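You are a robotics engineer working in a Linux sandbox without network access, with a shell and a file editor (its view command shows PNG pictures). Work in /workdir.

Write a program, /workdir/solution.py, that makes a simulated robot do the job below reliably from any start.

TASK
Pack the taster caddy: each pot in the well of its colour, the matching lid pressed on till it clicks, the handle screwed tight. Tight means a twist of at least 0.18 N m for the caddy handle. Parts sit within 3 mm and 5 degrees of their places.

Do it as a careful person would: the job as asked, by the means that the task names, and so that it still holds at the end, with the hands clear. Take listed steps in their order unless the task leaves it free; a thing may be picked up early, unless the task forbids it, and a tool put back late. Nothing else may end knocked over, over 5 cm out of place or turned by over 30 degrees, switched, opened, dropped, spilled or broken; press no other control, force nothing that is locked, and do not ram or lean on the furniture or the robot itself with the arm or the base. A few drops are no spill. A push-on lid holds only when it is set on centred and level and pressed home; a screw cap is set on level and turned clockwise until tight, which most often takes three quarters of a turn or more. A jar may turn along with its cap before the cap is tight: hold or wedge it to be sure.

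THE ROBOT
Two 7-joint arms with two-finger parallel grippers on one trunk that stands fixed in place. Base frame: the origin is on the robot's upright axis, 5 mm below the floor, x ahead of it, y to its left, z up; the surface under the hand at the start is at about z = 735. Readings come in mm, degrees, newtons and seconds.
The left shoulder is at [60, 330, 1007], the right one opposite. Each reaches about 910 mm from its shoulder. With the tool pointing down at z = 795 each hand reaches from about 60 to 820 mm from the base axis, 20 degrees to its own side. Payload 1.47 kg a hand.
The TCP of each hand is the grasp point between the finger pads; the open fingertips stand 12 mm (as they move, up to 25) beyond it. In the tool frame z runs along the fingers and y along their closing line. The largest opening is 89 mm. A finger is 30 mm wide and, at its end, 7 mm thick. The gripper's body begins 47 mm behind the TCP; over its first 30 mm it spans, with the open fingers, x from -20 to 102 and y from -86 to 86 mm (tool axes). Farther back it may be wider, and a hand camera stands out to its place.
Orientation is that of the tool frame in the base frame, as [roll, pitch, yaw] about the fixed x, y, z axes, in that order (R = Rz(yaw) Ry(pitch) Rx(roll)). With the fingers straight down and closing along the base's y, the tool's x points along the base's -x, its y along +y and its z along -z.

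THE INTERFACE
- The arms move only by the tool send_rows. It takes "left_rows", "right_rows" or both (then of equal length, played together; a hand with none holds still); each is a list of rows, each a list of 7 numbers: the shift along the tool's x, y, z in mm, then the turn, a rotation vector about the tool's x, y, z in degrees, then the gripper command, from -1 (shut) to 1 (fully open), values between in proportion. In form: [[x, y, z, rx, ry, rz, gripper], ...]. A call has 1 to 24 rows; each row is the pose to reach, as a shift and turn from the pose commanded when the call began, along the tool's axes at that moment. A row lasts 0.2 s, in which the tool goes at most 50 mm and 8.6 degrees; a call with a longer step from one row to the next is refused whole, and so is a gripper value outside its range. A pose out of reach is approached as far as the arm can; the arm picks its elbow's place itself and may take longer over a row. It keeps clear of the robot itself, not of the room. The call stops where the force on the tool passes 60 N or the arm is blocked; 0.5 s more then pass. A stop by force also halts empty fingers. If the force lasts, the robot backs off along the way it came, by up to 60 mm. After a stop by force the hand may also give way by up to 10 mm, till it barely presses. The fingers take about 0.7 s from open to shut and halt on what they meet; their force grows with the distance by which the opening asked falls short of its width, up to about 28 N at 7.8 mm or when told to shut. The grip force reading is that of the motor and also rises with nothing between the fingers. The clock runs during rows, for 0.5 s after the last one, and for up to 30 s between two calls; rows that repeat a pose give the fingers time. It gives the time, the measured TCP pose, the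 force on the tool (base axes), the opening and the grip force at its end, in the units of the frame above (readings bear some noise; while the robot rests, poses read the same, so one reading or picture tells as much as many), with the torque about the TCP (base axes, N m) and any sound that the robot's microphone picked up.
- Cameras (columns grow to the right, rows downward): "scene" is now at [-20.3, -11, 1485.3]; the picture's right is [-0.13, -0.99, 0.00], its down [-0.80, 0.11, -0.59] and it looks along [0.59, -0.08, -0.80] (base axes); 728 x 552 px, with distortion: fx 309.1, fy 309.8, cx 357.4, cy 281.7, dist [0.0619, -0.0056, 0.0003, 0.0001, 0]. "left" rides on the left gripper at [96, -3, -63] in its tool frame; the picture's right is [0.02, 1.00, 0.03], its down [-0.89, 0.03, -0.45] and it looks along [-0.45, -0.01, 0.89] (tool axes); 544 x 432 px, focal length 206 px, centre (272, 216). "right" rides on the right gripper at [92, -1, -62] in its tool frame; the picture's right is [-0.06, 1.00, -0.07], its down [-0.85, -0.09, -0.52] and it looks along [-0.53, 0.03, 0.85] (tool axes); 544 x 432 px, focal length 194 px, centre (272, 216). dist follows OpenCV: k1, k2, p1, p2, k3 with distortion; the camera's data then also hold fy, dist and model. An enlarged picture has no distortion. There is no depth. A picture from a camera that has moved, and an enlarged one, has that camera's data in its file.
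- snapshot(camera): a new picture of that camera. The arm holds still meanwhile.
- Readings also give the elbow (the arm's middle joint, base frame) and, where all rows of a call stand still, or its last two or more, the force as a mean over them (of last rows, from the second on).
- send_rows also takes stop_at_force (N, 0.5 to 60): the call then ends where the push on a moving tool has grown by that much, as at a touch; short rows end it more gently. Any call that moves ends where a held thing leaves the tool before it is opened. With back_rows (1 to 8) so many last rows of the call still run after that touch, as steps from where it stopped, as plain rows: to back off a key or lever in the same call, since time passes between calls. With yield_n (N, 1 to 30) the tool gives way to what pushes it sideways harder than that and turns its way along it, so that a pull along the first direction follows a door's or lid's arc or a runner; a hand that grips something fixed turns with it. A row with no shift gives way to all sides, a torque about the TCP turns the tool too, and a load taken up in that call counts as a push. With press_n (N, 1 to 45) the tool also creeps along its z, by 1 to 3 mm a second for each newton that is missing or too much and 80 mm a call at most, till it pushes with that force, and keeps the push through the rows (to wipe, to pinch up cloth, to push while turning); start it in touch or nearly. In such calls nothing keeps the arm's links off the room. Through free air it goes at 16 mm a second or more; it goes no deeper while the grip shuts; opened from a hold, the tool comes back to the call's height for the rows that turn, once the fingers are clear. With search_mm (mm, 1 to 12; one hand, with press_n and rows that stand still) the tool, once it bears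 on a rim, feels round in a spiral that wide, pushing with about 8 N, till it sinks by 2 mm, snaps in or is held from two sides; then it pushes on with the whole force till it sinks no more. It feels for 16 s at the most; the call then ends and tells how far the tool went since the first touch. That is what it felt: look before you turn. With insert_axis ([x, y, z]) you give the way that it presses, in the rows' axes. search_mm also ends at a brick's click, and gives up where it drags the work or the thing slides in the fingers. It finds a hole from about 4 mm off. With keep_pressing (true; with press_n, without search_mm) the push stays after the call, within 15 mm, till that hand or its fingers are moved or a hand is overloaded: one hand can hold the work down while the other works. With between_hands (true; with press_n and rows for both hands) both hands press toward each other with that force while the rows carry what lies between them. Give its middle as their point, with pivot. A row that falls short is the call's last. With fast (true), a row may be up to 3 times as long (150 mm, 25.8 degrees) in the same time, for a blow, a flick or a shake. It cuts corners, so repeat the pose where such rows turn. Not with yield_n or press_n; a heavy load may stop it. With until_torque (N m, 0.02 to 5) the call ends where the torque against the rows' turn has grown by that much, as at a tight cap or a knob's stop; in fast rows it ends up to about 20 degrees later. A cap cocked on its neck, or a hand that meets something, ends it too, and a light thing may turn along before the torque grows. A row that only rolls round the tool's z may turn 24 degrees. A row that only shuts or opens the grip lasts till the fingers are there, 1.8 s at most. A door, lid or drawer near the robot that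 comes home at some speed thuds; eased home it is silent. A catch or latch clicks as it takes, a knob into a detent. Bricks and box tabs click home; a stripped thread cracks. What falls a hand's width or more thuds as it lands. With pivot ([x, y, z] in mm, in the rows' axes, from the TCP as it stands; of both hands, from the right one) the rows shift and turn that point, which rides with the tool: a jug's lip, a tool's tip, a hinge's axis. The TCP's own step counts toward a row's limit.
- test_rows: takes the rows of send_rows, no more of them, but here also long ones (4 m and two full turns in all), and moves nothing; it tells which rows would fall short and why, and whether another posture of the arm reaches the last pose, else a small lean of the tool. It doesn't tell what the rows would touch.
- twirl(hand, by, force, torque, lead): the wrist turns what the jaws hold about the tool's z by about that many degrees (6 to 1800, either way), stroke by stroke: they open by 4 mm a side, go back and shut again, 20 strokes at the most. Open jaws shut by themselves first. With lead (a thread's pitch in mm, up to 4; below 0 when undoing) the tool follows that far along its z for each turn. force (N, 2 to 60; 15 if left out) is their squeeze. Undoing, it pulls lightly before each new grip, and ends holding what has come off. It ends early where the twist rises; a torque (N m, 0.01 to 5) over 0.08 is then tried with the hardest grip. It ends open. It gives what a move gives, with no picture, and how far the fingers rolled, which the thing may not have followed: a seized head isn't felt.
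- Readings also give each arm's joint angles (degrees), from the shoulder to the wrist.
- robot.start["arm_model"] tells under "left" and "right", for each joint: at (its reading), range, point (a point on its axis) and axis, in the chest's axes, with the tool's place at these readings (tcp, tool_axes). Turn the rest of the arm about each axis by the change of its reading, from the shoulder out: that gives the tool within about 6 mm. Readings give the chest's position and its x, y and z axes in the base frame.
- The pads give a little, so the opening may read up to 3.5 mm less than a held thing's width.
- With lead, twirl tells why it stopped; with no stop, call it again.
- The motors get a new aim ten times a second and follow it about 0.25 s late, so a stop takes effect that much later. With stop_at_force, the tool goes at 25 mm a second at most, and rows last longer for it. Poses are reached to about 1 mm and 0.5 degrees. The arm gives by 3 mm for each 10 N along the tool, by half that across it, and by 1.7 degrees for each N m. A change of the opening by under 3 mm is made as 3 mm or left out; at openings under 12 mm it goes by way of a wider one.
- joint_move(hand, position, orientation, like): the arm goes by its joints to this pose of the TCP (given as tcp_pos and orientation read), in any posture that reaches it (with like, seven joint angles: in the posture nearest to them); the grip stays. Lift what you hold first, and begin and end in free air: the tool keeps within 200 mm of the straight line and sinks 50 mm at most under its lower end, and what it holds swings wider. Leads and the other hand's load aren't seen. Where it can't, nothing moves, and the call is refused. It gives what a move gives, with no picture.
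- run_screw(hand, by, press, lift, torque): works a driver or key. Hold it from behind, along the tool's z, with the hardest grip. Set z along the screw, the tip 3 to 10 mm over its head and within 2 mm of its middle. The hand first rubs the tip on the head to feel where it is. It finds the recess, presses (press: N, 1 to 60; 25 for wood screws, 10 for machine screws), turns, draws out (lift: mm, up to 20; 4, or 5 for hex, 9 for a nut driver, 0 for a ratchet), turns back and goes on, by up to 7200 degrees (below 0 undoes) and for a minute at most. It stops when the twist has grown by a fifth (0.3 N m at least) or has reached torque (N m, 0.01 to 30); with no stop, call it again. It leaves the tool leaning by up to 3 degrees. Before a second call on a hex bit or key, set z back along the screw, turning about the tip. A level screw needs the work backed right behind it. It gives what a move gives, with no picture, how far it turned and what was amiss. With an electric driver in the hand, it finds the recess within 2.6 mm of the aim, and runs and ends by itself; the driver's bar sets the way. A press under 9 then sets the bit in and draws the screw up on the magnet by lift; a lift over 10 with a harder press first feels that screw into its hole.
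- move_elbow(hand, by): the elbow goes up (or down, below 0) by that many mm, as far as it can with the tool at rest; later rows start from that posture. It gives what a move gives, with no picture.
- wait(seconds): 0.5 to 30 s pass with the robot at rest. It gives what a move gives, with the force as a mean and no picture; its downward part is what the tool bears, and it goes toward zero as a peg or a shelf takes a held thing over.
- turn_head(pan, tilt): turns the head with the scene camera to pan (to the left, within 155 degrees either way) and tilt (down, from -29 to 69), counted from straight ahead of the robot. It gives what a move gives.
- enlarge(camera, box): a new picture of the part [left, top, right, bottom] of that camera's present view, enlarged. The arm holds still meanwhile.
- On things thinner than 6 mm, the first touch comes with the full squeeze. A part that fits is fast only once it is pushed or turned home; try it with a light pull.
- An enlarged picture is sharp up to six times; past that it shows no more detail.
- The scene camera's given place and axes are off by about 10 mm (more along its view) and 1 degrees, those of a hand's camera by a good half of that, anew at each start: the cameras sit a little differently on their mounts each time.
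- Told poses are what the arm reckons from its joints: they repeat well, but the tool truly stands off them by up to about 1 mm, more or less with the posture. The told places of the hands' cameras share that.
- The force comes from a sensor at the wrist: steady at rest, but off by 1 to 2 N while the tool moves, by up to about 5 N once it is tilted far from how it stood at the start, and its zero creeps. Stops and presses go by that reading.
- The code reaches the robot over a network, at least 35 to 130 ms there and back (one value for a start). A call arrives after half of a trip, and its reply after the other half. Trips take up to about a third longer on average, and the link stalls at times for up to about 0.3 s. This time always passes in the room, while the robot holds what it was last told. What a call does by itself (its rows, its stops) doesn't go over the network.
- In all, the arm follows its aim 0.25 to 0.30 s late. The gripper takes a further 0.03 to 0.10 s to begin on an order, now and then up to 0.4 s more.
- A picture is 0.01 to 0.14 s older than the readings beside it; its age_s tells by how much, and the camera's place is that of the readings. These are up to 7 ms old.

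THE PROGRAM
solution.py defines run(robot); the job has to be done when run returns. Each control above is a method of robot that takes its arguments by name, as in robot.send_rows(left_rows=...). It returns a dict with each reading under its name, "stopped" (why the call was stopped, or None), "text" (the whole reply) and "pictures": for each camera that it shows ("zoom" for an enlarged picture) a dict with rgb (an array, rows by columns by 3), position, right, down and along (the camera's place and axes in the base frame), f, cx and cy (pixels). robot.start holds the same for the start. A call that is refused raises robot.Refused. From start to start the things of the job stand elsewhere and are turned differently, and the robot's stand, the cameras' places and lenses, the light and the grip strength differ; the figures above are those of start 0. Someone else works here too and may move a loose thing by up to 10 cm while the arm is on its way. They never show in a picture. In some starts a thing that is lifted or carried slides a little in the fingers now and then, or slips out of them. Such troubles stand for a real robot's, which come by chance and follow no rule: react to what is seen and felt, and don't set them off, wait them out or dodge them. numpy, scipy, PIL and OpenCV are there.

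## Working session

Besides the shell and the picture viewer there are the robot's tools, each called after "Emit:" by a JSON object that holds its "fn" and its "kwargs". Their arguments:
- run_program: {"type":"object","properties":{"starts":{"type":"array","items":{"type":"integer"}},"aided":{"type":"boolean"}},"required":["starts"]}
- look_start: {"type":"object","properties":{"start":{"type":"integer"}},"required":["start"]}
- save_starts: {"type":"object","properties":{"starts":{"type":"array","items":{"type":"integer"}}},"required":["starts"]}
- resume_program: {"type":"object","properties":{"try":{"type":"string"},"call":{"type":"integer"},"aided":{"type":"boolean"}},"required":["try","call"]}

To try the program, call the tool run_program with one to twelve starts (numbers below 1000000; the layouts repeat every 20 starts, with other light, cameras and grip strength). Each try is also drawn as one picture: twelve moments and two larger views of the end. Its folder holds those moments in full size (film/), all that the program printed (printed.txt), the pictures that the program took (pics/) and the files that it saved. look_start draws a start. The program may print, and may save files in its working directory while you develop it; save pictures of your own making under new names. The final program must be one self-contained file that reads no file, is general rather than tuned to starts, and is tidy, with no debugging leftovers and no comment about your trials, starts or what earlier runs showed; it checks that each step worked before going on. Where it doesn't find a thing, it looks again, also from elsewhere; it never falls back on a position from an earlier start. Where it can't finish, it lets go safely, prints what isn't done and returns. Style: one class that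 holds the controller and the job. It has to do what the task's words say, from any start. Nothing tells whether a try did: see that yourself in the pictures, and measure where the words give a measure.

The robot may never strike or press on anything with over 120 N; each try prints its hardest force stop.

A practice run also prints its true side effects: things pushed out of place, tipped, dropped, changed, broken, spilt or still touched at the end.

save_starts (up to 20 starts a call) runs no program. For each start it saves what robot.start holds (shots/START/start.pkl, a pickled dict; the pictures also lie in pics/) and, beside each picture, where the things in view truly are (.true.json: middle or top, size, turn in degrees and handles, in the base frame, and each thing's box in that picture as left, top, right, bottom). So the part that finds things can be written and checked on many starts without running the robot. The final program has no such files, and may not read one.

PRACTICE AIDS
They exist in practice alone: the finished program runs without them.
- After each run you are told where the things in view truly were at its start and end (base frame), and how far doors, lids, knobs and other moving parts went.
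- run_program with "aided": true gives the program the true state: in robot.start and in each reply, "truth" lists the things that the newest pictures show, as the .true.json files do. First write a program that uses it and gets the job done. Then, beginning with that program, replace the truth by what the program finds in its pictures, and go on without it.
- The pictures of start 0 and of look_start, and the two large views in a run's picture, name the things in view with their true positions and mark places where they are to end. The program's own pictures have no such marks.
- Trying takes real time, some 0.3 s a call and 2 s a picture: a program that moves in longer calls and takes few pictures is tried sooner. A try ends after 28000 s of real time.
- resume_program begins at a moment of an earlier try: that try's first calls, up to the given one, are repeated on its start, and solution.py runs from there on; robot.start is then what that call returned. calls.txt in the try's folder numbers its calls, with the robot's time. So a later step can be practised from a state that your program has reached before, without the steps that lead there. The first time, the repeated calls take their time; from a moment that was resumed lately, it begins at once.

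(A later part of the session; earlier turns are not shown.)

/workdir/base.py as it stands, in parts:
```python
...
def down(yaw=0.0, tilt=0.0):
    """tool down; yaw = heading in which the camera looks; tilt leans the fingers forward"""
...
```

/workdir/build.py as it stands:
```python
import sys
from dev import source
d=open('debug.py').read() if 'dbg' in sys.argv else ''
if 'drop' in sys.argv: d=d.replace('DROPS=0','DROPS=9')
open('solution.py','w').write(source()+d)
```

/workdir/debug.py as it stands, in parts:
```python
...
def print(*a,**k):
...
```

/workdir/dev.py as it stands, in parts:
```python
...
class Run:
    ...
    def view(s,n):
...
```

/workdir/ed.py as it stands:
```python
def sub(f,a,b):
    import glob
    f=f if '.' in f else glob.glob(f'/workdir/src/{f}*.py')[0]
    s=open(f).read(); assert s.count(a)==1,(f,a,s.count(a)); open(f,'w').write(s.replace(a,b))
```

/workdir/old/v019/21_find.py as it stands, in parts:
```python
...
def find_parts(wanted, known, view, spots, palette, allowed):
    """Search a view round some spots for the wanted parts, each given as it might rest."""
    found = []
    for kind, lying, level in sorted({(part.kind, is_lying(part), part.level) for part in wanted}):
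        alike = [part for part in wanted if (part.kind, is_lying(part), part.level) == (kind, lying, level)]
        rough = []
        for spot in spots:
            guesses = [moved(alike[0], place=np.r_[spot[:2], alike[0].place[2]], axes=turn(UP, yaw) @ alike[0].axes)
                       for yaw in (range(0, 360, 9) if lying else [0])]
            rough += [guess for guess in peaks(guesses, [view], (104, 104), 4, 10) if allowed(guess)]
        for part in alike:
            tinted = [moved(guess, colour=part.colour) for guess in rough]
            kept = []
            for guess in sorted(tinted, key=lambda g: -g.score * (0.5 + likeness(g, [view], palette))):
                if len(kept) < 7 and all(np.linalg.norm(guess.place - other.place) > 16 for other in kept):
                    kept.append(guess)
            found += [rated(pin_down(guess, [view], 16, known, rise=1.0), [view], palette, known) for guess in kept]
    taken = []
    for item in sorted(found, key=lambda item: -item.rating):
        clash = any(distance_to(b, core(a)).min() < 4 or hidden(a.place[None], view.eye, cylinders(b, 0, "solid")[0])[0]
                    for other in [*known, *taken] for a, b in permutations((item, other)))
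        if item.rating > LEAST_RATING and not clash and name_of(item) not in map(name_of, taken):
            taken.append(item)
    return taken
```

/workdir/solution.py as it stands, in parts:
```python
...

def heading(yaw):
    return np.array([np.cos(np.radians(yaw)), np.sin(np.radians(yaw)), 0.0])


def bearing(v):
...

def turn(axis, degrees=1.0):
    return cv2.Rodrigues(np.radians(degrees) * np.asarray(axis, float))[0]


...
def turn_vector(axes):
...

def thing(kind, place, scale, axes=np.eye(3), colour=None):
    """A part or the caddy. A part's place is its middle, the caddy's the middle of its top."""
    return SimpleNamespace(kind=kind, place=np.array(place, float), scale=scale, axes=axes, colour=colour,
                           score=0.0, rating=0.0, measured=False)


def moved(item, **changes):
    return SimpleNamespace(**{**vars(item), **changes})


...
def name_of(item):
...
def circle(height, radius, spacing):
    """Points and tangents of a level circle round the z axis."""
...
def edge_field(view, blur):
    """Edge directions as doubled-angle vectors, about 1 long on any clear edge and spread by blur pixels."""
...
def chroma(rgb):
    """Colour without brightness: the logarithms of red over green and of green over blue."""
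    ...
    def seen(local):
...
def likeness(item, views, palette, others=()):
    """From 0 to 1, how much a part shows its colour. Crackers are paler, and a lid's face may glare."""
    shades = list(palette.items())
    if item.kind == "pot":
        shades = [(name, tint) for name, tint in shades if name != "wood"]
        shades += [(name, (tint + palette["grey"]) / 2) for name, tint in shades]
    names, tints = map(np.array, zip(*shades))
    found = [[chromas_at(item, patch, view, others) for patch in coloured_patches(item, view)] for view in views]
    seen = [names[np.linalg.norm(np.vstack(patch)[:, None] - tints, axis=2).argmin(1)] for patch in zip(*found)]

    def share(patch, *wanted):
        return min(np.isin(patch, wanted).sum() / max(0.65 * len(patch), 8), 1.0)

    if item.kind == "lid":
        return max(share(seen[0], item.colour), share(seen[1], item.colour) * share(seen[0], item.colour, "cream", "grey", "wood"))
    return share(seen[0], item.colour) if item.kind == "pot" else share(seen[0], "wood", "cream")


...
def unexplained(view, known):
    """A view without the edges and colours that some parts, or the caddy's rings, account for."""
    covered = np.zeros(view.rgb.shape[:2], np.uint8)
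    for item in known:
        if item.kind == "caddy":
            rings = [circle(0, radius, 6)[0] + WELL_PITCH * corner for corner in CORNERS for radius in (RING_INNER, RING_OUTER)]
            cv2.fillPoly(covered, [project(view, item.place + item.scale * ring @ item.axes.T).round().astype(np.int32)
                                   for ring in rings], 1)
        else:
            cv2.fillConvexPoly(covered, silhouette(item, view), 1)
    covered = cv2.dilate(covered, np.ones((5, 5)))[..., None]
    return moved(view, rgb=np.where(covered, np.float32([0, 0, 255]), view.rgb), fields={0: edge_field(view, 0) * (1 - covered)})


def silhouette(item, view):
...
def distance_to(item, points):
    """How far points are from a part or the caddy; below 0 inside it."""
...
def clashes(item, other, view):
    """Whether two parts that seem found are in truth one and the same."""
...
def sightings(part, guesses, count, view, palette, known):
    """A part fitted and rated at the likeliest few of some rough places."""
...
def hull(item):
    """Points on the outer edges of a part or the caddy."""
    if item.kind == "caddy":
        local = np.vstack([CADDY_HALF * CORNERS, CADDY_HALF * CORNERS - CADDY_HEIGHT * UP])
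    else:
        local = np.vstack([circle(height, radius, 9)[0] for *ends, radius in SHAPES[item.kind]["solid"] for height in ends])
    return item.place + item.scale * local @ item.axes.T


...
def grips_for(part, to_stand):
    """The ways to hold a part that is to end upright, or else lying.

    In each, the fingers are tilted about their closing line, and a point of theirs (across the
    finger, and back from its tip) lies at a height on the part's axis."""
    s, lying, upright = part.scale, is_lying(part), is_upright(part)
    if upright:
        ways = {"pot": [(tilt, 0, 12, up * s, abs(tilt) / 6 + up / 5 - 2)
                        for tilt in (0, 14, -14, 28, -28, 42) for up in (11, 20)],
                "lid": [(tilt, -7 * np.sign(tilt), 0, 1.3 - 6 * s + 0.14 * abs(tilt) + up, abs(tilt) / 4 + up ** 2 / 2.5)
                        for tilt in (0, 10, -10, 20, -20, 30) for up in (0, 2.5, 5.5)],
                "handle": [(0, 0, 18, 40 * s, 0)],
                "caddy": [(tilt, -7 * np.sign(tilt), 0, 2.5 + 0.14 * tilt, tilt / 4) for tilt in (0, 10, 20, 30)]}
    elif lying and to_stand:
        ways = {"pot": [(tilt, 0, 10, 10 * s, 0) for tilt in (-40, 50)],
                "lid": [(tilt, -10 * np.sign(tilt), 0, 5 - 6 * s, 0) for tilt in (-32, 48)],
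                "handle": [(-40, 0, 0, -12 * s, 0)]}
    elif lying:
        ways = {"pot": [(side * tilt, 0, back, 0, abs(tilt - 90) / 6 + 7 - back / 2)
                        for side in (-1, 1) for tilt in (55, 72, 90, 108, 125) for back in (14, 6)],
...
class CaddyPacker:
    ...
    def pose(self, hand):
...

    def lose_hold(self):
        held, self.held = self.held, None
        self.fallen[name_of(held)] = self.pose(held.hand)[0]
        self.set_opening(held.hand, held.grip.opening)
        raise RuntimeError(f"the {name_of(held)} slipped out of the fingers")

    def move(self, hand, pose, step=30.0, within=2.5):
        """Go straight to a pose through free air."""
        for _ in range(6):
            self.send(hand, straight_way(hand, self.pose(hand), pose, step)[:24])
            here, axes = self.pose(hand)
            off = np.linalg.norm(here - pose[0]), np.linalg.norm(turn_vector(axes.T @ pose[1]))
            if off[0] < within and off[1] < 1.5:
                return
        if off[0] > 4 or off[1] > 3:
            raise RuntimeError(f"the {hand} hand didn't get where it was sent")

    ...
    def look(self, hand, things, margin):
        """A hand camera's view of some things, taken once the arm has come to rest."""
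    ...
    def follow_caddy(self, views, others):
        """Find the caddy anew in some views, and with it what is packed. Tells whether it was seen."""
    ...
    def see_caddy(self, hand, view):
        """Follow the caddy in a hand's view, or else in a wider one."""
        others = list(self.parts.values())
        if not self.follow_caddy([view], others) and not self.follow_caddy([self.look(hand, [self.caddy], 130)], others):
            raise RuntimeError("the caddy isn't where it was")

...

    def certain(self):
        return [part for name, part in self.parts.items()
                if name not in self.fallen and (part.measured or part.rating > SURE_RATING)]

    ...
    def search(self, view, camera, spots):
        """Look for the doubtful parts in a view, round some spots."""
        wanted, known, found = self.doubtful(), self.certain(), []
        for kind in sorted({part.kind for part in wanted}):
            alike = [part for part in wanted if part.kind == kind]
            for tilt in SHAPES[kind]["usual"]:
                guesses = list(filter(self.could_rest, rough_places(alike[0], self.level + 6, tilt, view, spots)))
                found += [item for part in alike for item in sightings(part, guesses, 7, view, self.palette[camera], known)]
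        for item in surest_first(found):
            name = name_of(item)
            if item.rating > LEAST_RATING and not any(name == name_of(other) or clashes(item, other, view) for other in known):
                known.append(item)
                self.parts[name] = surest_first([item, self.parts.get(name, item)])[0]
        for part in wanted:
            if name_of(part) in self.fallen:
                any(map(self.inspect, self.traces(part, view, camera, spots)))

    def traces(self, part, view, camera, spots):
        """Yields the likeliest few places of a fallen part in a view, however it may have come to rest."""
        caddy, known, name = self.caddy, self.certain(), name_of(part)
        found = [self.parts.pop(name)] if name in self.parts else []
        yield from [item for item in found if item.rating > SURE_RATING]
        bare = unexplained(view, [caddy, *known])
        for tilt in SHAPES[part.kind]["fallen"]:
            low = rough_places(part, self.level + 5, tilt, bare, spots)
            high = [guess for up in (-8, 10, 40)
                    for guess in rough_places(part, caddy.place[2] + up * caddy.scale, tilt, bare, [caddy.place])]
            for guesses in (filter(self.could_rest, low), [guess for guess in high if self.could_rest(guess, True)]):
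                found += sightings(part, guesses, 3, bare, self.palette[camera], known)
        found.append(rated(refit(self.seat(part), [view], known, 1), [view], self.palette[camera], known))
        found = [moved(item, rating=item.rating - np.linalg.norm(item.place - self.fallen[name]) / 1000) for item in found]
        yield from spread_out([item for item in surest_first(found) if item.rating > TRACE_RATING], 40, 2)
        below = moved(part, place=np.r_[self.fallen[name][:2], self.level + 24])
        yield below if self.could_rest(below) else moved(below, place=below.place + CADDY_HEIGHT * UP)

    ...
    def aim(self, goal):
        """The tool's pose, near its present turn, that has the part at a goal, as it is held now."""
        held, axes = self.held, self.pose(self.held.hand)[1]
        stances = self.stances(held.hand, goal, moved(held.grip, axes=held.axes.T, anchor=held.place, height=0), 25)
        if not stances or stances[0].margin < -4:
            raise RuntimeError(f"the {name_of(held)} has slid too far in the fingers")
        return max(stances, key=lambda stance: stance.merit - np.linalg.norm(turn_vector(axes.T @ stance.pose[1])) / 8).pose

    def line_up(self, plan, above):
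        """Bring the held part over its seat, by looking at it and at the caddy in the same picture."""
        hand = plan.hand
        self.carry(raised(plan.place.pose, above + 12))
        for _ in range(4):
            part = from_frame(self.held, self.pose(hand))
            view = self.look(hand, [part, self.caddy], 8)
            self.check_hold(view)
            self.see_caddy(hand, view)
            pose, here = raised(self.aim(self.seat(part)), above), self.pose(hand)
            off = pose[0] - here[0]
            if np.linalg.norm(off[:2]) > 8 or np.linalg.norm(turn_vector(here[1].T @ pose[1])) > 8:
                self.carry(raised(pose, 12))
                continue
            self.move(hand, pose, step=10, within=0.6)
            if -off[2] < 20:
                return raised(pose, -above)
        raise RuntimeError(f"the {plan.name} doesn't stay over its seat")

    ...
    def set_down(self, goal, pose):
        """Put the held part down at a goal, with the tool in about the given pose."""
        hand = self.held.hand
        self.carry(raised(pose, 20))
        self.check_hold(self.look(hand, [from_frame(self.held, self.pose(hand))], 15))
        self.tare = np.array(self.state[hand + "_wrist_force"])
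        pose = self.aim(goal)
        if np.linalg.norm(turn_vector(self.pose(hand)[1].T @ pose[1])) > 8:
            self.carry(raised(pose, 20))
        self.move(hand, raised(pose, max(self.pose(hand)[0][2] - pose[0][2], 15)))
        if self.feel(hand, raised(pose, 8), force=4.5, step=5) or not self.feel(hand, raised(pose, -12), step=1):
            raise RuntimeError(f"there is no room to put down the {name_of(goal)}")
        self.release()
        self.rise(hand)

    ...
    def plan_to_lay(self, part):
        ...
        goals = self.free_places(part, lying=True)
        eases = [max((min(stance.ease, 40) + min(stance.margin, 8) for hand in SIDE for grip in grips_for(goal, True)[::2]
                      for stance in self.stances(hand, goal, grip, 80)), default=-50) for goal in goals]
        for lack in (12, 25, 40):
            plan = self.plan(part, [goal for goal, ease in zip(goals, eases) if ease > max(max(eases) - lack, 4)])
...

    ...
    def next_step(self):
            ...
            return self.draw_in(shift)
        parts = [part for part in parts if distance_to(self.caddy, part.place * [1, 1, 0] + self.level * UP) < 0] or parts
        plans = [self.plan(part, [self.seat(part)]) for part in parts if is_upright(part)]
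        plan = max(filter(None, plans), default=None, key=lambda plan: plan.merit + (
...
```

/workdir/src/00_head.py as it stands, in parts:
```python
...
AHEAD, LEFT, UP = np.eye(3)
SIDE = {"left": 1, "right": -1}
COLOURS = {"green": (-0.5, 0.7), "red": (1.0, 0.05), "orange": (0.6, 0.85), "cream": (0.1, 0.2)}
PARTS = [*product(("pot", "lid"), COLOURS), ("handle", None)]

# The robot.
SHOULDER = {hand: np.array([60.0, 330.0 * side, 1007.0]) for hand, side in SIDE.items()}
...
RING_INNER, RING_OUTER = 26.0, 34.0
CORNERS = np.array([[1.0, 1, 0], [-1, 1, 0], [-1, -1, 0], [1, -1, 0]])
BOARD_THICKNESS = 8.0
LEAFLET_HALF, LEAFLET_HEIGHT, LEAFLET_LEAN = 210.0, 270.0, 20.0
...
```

```bash
cd /workdir && python3 - <<'E'
from ed import sub
sub('21',"""    if item.kind == "lid":
        return max(share(seen[0], item.colour), share(seen[1], item.colour) * share(seen[0], item.colour, "cream", "grey", "wood"))
""","""    if item.kind == "lid":
        glaring = share(seen[0], item.colour, "cream", "grey", "wood")
        return max(share(seen[0], item.colour), glaring * share(seen[1], item.colour))
""")
sub('21',"""            rings = [circle(0, radius, 6)[0] + WELL_PITCH * corner for corner in CORNERS for radius in (RING_INNER, RING_OUTER)]
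""","""            rings = [circle(0, radius, 6)[0] + WELL_PITCH * corner
                     for corner in CORNERS for radius in (RING_INNER, RING_OUTER)]
""")
sub('21',"""    return moved(view, rgb=np.where(covered, np.float32([0, 0, 255]), view.rgb), fields={0: edge_field(view, 0) * (1 - covered)})
""","""    return moved(view, rgb=np.where(covered, np.float32([0, 0, 255]), view.rgb),
                 fields={0: edge_field(view, 0) * (1 - covered)})
""")
sub('22',"""        local = np.vstack([circle(height, radius, 9)[0] for *ends, radius in SHAPES[item.kind]["solid"] for height in ends])
""","""        local = np.vstack([circle(height, radius, 9)[0]
                           for *ends, radius in SHAPES[item.kind]["solid"] for height in ends])
""")
sub('23',"""                "lid": [(tilt, -7 * np.sign(tilt), 0, 1.3 - 6 * s + 0.14 * abs(tilt) + up, abs(tilt) / 4 + up ** 2 / 2.5)
                        for tilt in (0, 10, -10, 20, -20, 30) for up in (0, 2.5, 5.5)],
""","""                "lid": [(tilt, -7 * np.sign(tilt), 0, 1.3 - 6 * s + 0.14 * abs(tilt) + up,
                         abs(tilt) / 4 + up ** 2 / 2.5) for tilt in (0, 10, -10, 20, -20, 30) for up in (0, 2.5, 5.5)],
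""")
sub('23',"""    In each, the fingers are tilted about their closing line, and a point of theirs (across the
    finger, and back from its tip) lies at a height on the part's axis.\"\"\"""","""    In each, the fingers are tilted about their closing line, and a point of theirs (across the
    finger, and back from its tip) lies at a height on the part's axis. A less sure grip costs more.\"\"\"""")
sub('40',"""        if not self.follow_caddy([view], others) and not self.follow_caddy([self.look(hand, [self.caddy], 130)], others):
""","""        if not (self.follow_caddy([view], others) or self.follow_caddy([self.look(hand, [self.caddy], 130)], others)):
""")
sub('40',"""                found += [item for part in alike for item in sightings(part, guesses, 7, view, self.palette[camera], known)]
""","""                for part in alike:
                    found += sightings(part, guesses, 7, view, self.palette[camera], known)
""")
sub('40',"""            if item.rating > LEAST_RATING and not any(name == name_of(other) or clashes(item, other, view) for other in known):
""","""            new = not any(name == name_of(other) or clashes(item, other, view) for other in known)
            if new and item.rating > LEAST_RATING:
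""")
sub('40',"""        found = [moved(item, rating=item.rating - np.linalg.norm(item.place - self.fallen[name]) / 1000) for item in found]
""","""        for item in found:
            item.rating -= np.linalg.norm(item.place - self.fallen[name]) / 1000
""")
sub('50',"""        return max(stances, key=lambda stance: stance.merit - np.linalg.norm(turn_vector(axes.T @ stance.pose[1])) / 8).pose
""","""        return max(stances, key=lambda stance: stance.merit - turn_between(axes, stance.pose[1]) / 8).pose
""")
sub('10',"""def thing(kind,""","""def turn_between(a, b):
    \"\"\"The angle by which two sets of axes differ.\"\"\"
    return np.linalg.norm(turn_vector(a.T @ b))


def thing(kind,""")
sub('50',"np.linalg.norm(turn_vector(here[1].T @ pose[1])) > 8","turn_between(here[1], pose[1]) > 8")
sub('50',"np.linalg.norm(turn_vector(self.pose(hand)[1].T @ pose[1])) > 8","turn_between(self.pose(hand)[1], pose[1]) > 8")
sub('30',"np.linalg.norm(turn_vector(axes.T @ pose[1]))","turn_between(axes, pose[1])")
sub('60',"""        eases = [max((min(stance.ease, 40) + min(stance.margin, 8) for hand in SIDE for grip in grips_for(goal, True)[::2]
""","""        eases = [max((min(stance.ease, 40) + min(stance.margin, 8)
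                      for hand, grip in product(SIDE, grips_for(goal, True)[::2])
""")
sub('60',"""        parts = [part for part in parts if distance_to(self.caddy, part.place * [1, 1, 0] + self.level * UP) < 0] or parts
""","""        on_caddy = [part for part in parts if distance_to(self.caddy, np.r_[part.place[:2], self.level]) < 0]
        parts = on_caddy or parts
""")
s=open('src/00_head.py').read()
a=s.index('# The robot.')
s=s[:a].replace('''COLOURS = {"green": (-0.5, 0.7), "red": (1.0, 0.05), "orange": (0.6, 0.85), "cream": (0.1, 0.2)}
PARTS = [*product(("pot", "lid"), COLOURS), ("handle", None)]
''','''CORNERS = np.array([[1.0, 1, 0], [-1, 1, 0], [-1, -1, 0], [1, -1, 0]])
''')+'''# The robot. A camera's doubt is the expected error of its place (3) and of its turn (3).
SHOULDER = {hand: np.array([60.0, 330.0 * side, 1007.0]) for hand, side in SIDE.items()}
UPPER_ARM, FOREARM, WRIST_OFFSET, HAND_LENGTH = 297.7, 351.2, 76.0, 247.0
UPPER_ARM_KINK, FOREARM_KINK = 10.2, 12.8
ARM_SPREAD = 0.1  # How far the hand drifts outward for each newton that it pushes down.
FULL_OPENING, SHUT_OPENING = 89.0, 14.0
HAND_CAMERA_DOUBT, SCENE_CAMERA_DOUBT = (5, 5, 12, 0.6, 0.6, 0.6), (15, 15, 15, 1, 1, 1)
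WORK_X, WORK_Y, ROUGH_LEVEL = (200, 1100), (-760, 760), 735.0
SAFE_HEIGHT = 88.0  # Of a travelling hand over the table.

# The kit at its nominal size. A round part is given along its axis, from its middle:
#   half, radius           its half length and its greatest radius
#   circles, sides         the circles (height, radius) that show as edges, and the sides between such
#   opaque, solid          the cylinders (from, to, radius) that hide what lies behind, and that fill it
#   score                  how well its outline matches a fair picture
#   seat                   the height of its middle over the caddy's top, once it is packed
#   usual, lying, fallen   how its axis is tilted as a rule, on its side, and after a fall
#   step                   the angle between the attitudes that a search tries
#   crest, rolls           on its side: where it is highest, and how far off the vertical a grip may come
SHAPES = {
    "pot": dict(half=28.0, radius=25.0, score=0.58, seat=12.0, step=12, crest=0.0,
                usual=[0], lying=90, fallen=[0, 25, 55, 75, 90], rolls=[0, 15, -15, 30, -30],
                circles=[(-26.2, 25.05), (-8.9, 25.15), (12.6, 25.25), (27, 25.05)],
                sides=[((-26, 25.1), (26, 25.1))], opaque=[(-25, 12, 24.5)], solid=[(-28, 28, 25)]),
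    "lid": dict(half=6.0, radius=28.3, score=0.8, seat=37.0, step=12,
                usual=[0], lying=90, fallen=[0, 25, 50, 70, 90], rolls=[0, 20, -20],
                circles=[(-5.4, 28.25), (4.9, 28.2)],
                sides=[((-5, 28.3), (4, 28.3))], opaque=[(-5.4, 4.9, 28.2)], solid=[(-6, 6, 28.3)]),
    "handle": dict(half=53.0, radius=17.0, score=0.58, seat=53.0, step=8, crest=29.5,
                   usual=[0, 88.7], lying=88.7, fallen=[0, 45, 70, 88.7, 107, 132], rolls=[0],
                   circles=[(-53, 14.9), (-45.6, 14.9), (33, 16.9), (46.9, 16.9), (52.9, 13)],
                   sides=[((-53, 15), (-46, 15)), ((-44, 9.8), (24, 8.6)), ((25, 9), (33, 17)),
                          ((33, 17), (47, 17)), ((47, 17), (53, 13))],
                   opaque=[(-53, -45.6, 14.9), (-45, 53, 8.6), (29, 52.5, 13), (33, 46.9, 16.9)],
                   solid=[(-53, -44, 15), (-44, 28, 10), (28, 53, 17)]),
}
WIDTHS = {"pot": [(-28, 50.0)], "lid": [(-6, 56.5)], "handle": [(-53, 29.6), (-30, 19.0), (12, 33.6)],
          "caddy": [(0, 8.0)]}  # From which height on the fingers meet which width.
COLOURS = {"green": (-0.5, 0.7), "red": (1.0, 0.05), "orange": (0.6, 0.85), "cream": (0.1, 0.2)}  # See chroma.
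PARTS = [*product(("pot", "lid"), COLOURS), ("handle", None)]
CADDY_HALF, CADDY_HEIGHT, WELL_PITCH, WELL_DEPTH = 85.0, 26.0, 48.0, 16.0
RING_INNER, RING_OUTER = 26.0, 34.0
STUD_HEIGHT, STUD_RADIUS, THREAD_LENGTH, THREAD_PITCH = 14.0, 4.0, 4.2, 1.5
BOARD_THICKNESS = 8.0
LEAFLET_HALF, LEAFLET_HEIGHT, LEAFLET_LEAN = 210.0, 270.0, 20.0

# Looking. A score tells how well an outline lies on edges, and a rating takes in the colour too.
LEAST_OUTLINE, CADDY_SCORE = 110.0, 0.5
TRACE_RATING, LEAST_RATING, SURE_RATING = 0.22, 0.5, 0.72
INSPECTION_STANCES = ((-130, 220, 30), (-10, 220, 30), (110, 220, 30))  # As look_from takes them.
CALIBRATION_STANCES = ((-150, 230, 15, -25), (-80, 300, 25), (-70, 200, 12, -20, -15), (-10, 220, 8, 20, 10))
SEARCH_STANCES = ((60, 250, 0), (0, 0, 0), (-100, 250, -100), (0, 420, -60))  # Ahead of the caddy, aside, roll.

# Packing.
POT_SQUEEZE = 4.0  # A pot may be thin-walled, and would crack in the full grip.
LID_PUSHES = (13, 21, 29, 36, 41, 45)
TIGHT, FIRM = 0.22, 0.32  # The least twist that is accepted, and the one aimed at.
MOST_STEPS, MOST_REPEATS = 45, 5
'''
open('src/00_head.py','w').write(s)
sub('10',"""def moved(item, **changes):
""","""def moved(item, **changes):
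    \"\"\"A copy of a thing or a view, with some changes.\"\"\"
""")
sub('10',"""def heading(yaw):
""","""def heading(yaw):
    \"\"\"The level unit vector at a bearing.\"\"\"
""")
sub('10',"""def turn(axis, degrees=1.0):
""","""def turn(axis, degrees=1.0):
    \"\"\"The matrix of a turn about a unit axis, or of a rotation vector.\"\"\"
""")
sub('30',"""    def lose_hold(self):
""","""    def lose_hold(self):
        \"\"\"Note where the held part was lost, and end the step.\"\"\"
""")
sub('40',"""    def certain(self):
""","""    def certain(self):
        \"\"\"The parts whose places are known well enough.\"\"\"
""")
E
python3 build.py && python3 lint.py | grep -v "no doc"; grep -n "def corner\|corner(" solution.py; python3 build.py dbg; python3 -c "import solution"
```

```text
unused method __init__
unused fn run
1645 122 eases = [max((min(stance.ease, 40) + min(stance.margin, 8) f
1709 122 parts = [part for part in parts if distance_to(self.caddy, p
1763 lines
97:def corner(a, b, opposite):
253:        upper = slope - corner(span, UPPER_ARM, FOREARM) - UPPER_ARM_KINK
254:        lower = slope + corner(span, FOREARM, UPPER_ARM) + FOREARM_KINKTraceback (most recent call last):
  File "<stdin>", line 46, in <module>
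  File "/workdir/ed.py", line 4, in sub
    s=open(f).read(); assert s.count(a)==1,(f,a,s.count(a)); open(f,'w').write(s.replace(a,b))
                             ^^^^^^^^^^^^^
AssertionError: ('/workdir/src/10_geom.py', 'def thing(kind,', 0)
```

```bash
cd /workdir && grep -n "def thing\|def moved\|def heading\|def turn(" src/[0-9]*.py; tail -5 src/00_head.py
```

```text
src/10_geom.py:11:def heading(yaw):
src/10_geom.py:32:def turn(axis, degrees=1.0):
src/11_geom2.py:2:def thing(kind, place, scale, axes=np.eye(3), colour=None):
src/11_geom2.py:8:def moved(item, **changes):
SEARCH_STANCES = ((60, 250, 0), (0, 0, 0), (-100, 250, -100), (0, 420, -60))
LID_PUSHES = (13, 21, 29, 36, 41, 45)
TIGHT, FIRM = 0.22, 0.32
MOST_STEPS, MOST_REPEATS = 45, 5
```

```bash
cd /workdir && python3 - <<'E'
from ed import sub
sub('11',"""def thing(kind,""","""def turn_between(a, b):
    \"\"\"The angle by which two sets of axes differ.\"\"\"
    return np.linalg.norm(turn_vector(a.T @ b))


def thing(kind,""")
sub('50',"np.linalg.norm(turn_vector(here[1].T @ pose[1])) > 8","turn_between(here[1], pose[1]) > 8")
sub('50',"np.linalg.norm(turn_vector(self.pose(hand)[1].T @ pose[1])) > 8","turn_between(self.pose(hand)[1], pose[1]) > 8")
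sub('30',"np.linalg.norm(turn_vector(axes.T @ pose[1]))","turn_between(axes, pose[1])")
sub('60',"""        eases = [max((min(stance.ease, 40) + min(stance.margin, 8) for hand in SIDE for grip in grips_for(goal, True)[::2]
""","""        eases = [max((min(stance.ease, 40) + min(stance.margin, 8)
                      for hand, grip in product(SIDE, grips_for(goal, True)[::2])
""")
sub('60',"""        parts = [part for part in parts if distance_to(self.caddy, part.place * [1, 1, 0] + self.level * UP) < 0] or parts
""","""        on_caddy = [part for part in parts if distance_to(self.caddy, np.r_[part.place[:2], self.level]) < 0]
        parts = on_caddy or parts
""")
s=open('src/00_head.py').read()
a=s.index('# The robot.')
s=s[:a].replace('''COLOURS = {"green": (-0.5, 0.7), "red": (1.0, 0.05), "orange": (0.6, 0.85), "cream": (0.1, 0.2)}
PARTS = [*product(("pot", "lid"), COLOURS), ("handle", None)]
''','''CORNERS = np.array([[1.0, 1, 0], [-1, 1, 0], [-1, -1, 0], [1, -1, 0]])
''')+'''# The robot. A camera's doubt is the expected error of its place (3) and of its turn (3).
SHOULDER = {hand: np.array([60.0, 330.0 * side, 1007.0]) for hand, side in SIDE.items()}
UPPER_ARM, FOREARM, WRIST_OFFSET, HAND_LENGTH = 297.7, 351.2, 76.0, 247.0
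UPPER_ARM_KINK, FOREARM_KINK = 10.2, 12.8
ARM_SPREAD = 0.1  # How far the hand drifts outward for each newton that it pushes down.
FULL_OPENING, SHUT_OPENING = 89.0, 14.0
HAND_CAMERA_DOUBT, SCENE_CAMERA_DOUBT = (5, 5, 12, 0.6, 0.6, 0.6), (15, 15, 15, 1, 1, 1)
WORK_X, WORK_Y, ROUGH_LEVEL = (200, 1100), (-760, 760), 735.0
SAFE_HEIGHT = 88.0  # Of a travelling hand over the table.

# The kit at its nominal size. A round part is given along its axis, from its middle:
#   half, radius           its half length and its greatest radius
#   circles, sides         the circles (height, radius) that show as edges, and the sides between such
#   opaque, solid          the cylinders (from, to, radius) that hide what lies behind, and that fill it
#   score                  how well its outline matches a fair picture
#   seat                   the height of its middle over the caddy's top, once it is packed
#   usual, lying, fallen   how its axis is tilted as a rule, on its side, and after a fall
#   step                   the angle between the attitudes that a search tries
#   crest, rolls           on its side: where it is highest, and how far off the vertical a grip may come
'''+s[s.index('SHAPES = {'):s.index('WIDTHS =')]+'''WIDTHS = {"pot": [(-28, 50.0)], "lid": [(-6, 56.5)], "handle": [(-53, 29.6), (-30, 19.0), (12, 33.6)],
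          "caddy": [(0, 8.0)]}  # From which height on the fingers meet which width.
COLOURS = {"green": (-0.5, 0.7), "red": (1.0, 0.05), "orange": (0.6, 0.85), "cream": (0.1, 0.2)}  # See chroma.
PARTS = [*product(("pot", "lid"), COLOURS), ("handle", None)]
CADDY_HALF, CADDY_HEIGHT, WELL_PITCH, WELL_DEPTH = 85.0, 26.0, 48.0, 16.0
RING_INNER, RING_OUTER = 26.0, 34.0
STUD_HEIGHT, STUD_RADIUS, THREAD_LENGTH, THREAD_PITCH = 14.0, 4.0, 4.2, 1.5
BOARD_THICKNESS = 8.0
LEAFLET_HALF, LEAFLET_HEIGHT, LEAFLET_LEAN = 210.0, 270.0, 20.0

# Looking. A score tells how well an outline lies on edges, and a rating takes in the colour too.
LEAST_OUTLINE, CADDY_SCORE = 110.0, 0.5
TRACE_RATING, LEAST_RATING, SURE_RATING = 0.22, 0.5, 0.72
INSPECTION_STANCES = ((-130, 220, 30), (-10, 220, 30), (110, 220, 30))  # As look_from takes them.
CALIBRATION_STANCES = ((-150, 230, 15, -25), (-80, 300, 25), (-70, 200, 12, -20, -15), (-10, 220, 8, 20, 10))
SEARCH_STANCES = ((60, 250, 0), (0, 0, 0), (-100, 250, -100), (0, 420, -60))  # Ahead of the caddy, aside, roll.

# Packing.
POT_SQUEEZE = 4.0  # A pot may be thin-walled, and would crack in the full grip.
LID_PUSHES = (13, 21, 29, 36, 41, 45)
TIGHT, FIRM = 0.22, 0.32  # The least twist that is accepted, and the one aimed at.
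MOST_STEPS, MOST_REPEATS = 45, 5
'''
open('src/00_head.py','w').write(s)
sub('11',"""def moved(item, **changes):
""","""def moved(item, **changes):
    \"\"\"A copy of a thing or a view, with some changes.\"\"\"
""")
sub('10',"""def heading(yaw):
""","""def heading(yaw):
    \"\"\"The level unit vector at a bearing.\"\"\"
""")
sub('10',"""def turn(axis, degrees=1.0):
""","""def turn(axis, degrees=1.0):
    \"\"\"The matrix of a turn about a unit axis, or of a rotation vector.\"\"\"
""")
sub('30',"""    def lose_hold(self):
""","""    def lose_hold(self):
        \"\"\"Note where the held part was lost, and end the step.\"\"\"
""")
sub('40',"""    def certain(self):
""","""    def certain(self):
        \"\"\"The parts whose places are known well enough.\"\"\"
""")
E
python3 build.py && python3 lint.py | grep -v "no doc"; python3 - <<'E'
import re
s=open('/workdir/solution.py').read()
for m in re.finditer(r'[^\n]\n\n?(def|class) |\n\n\n\n',s): print('blank lines at',s[:m.start()].count('\n')+1)
E
python3 build.py dbg; python3 -c "import solution"
```

```text
unused method __init__
unused fn run
1783 lines
blank lines at 78
blank lines at 257
```

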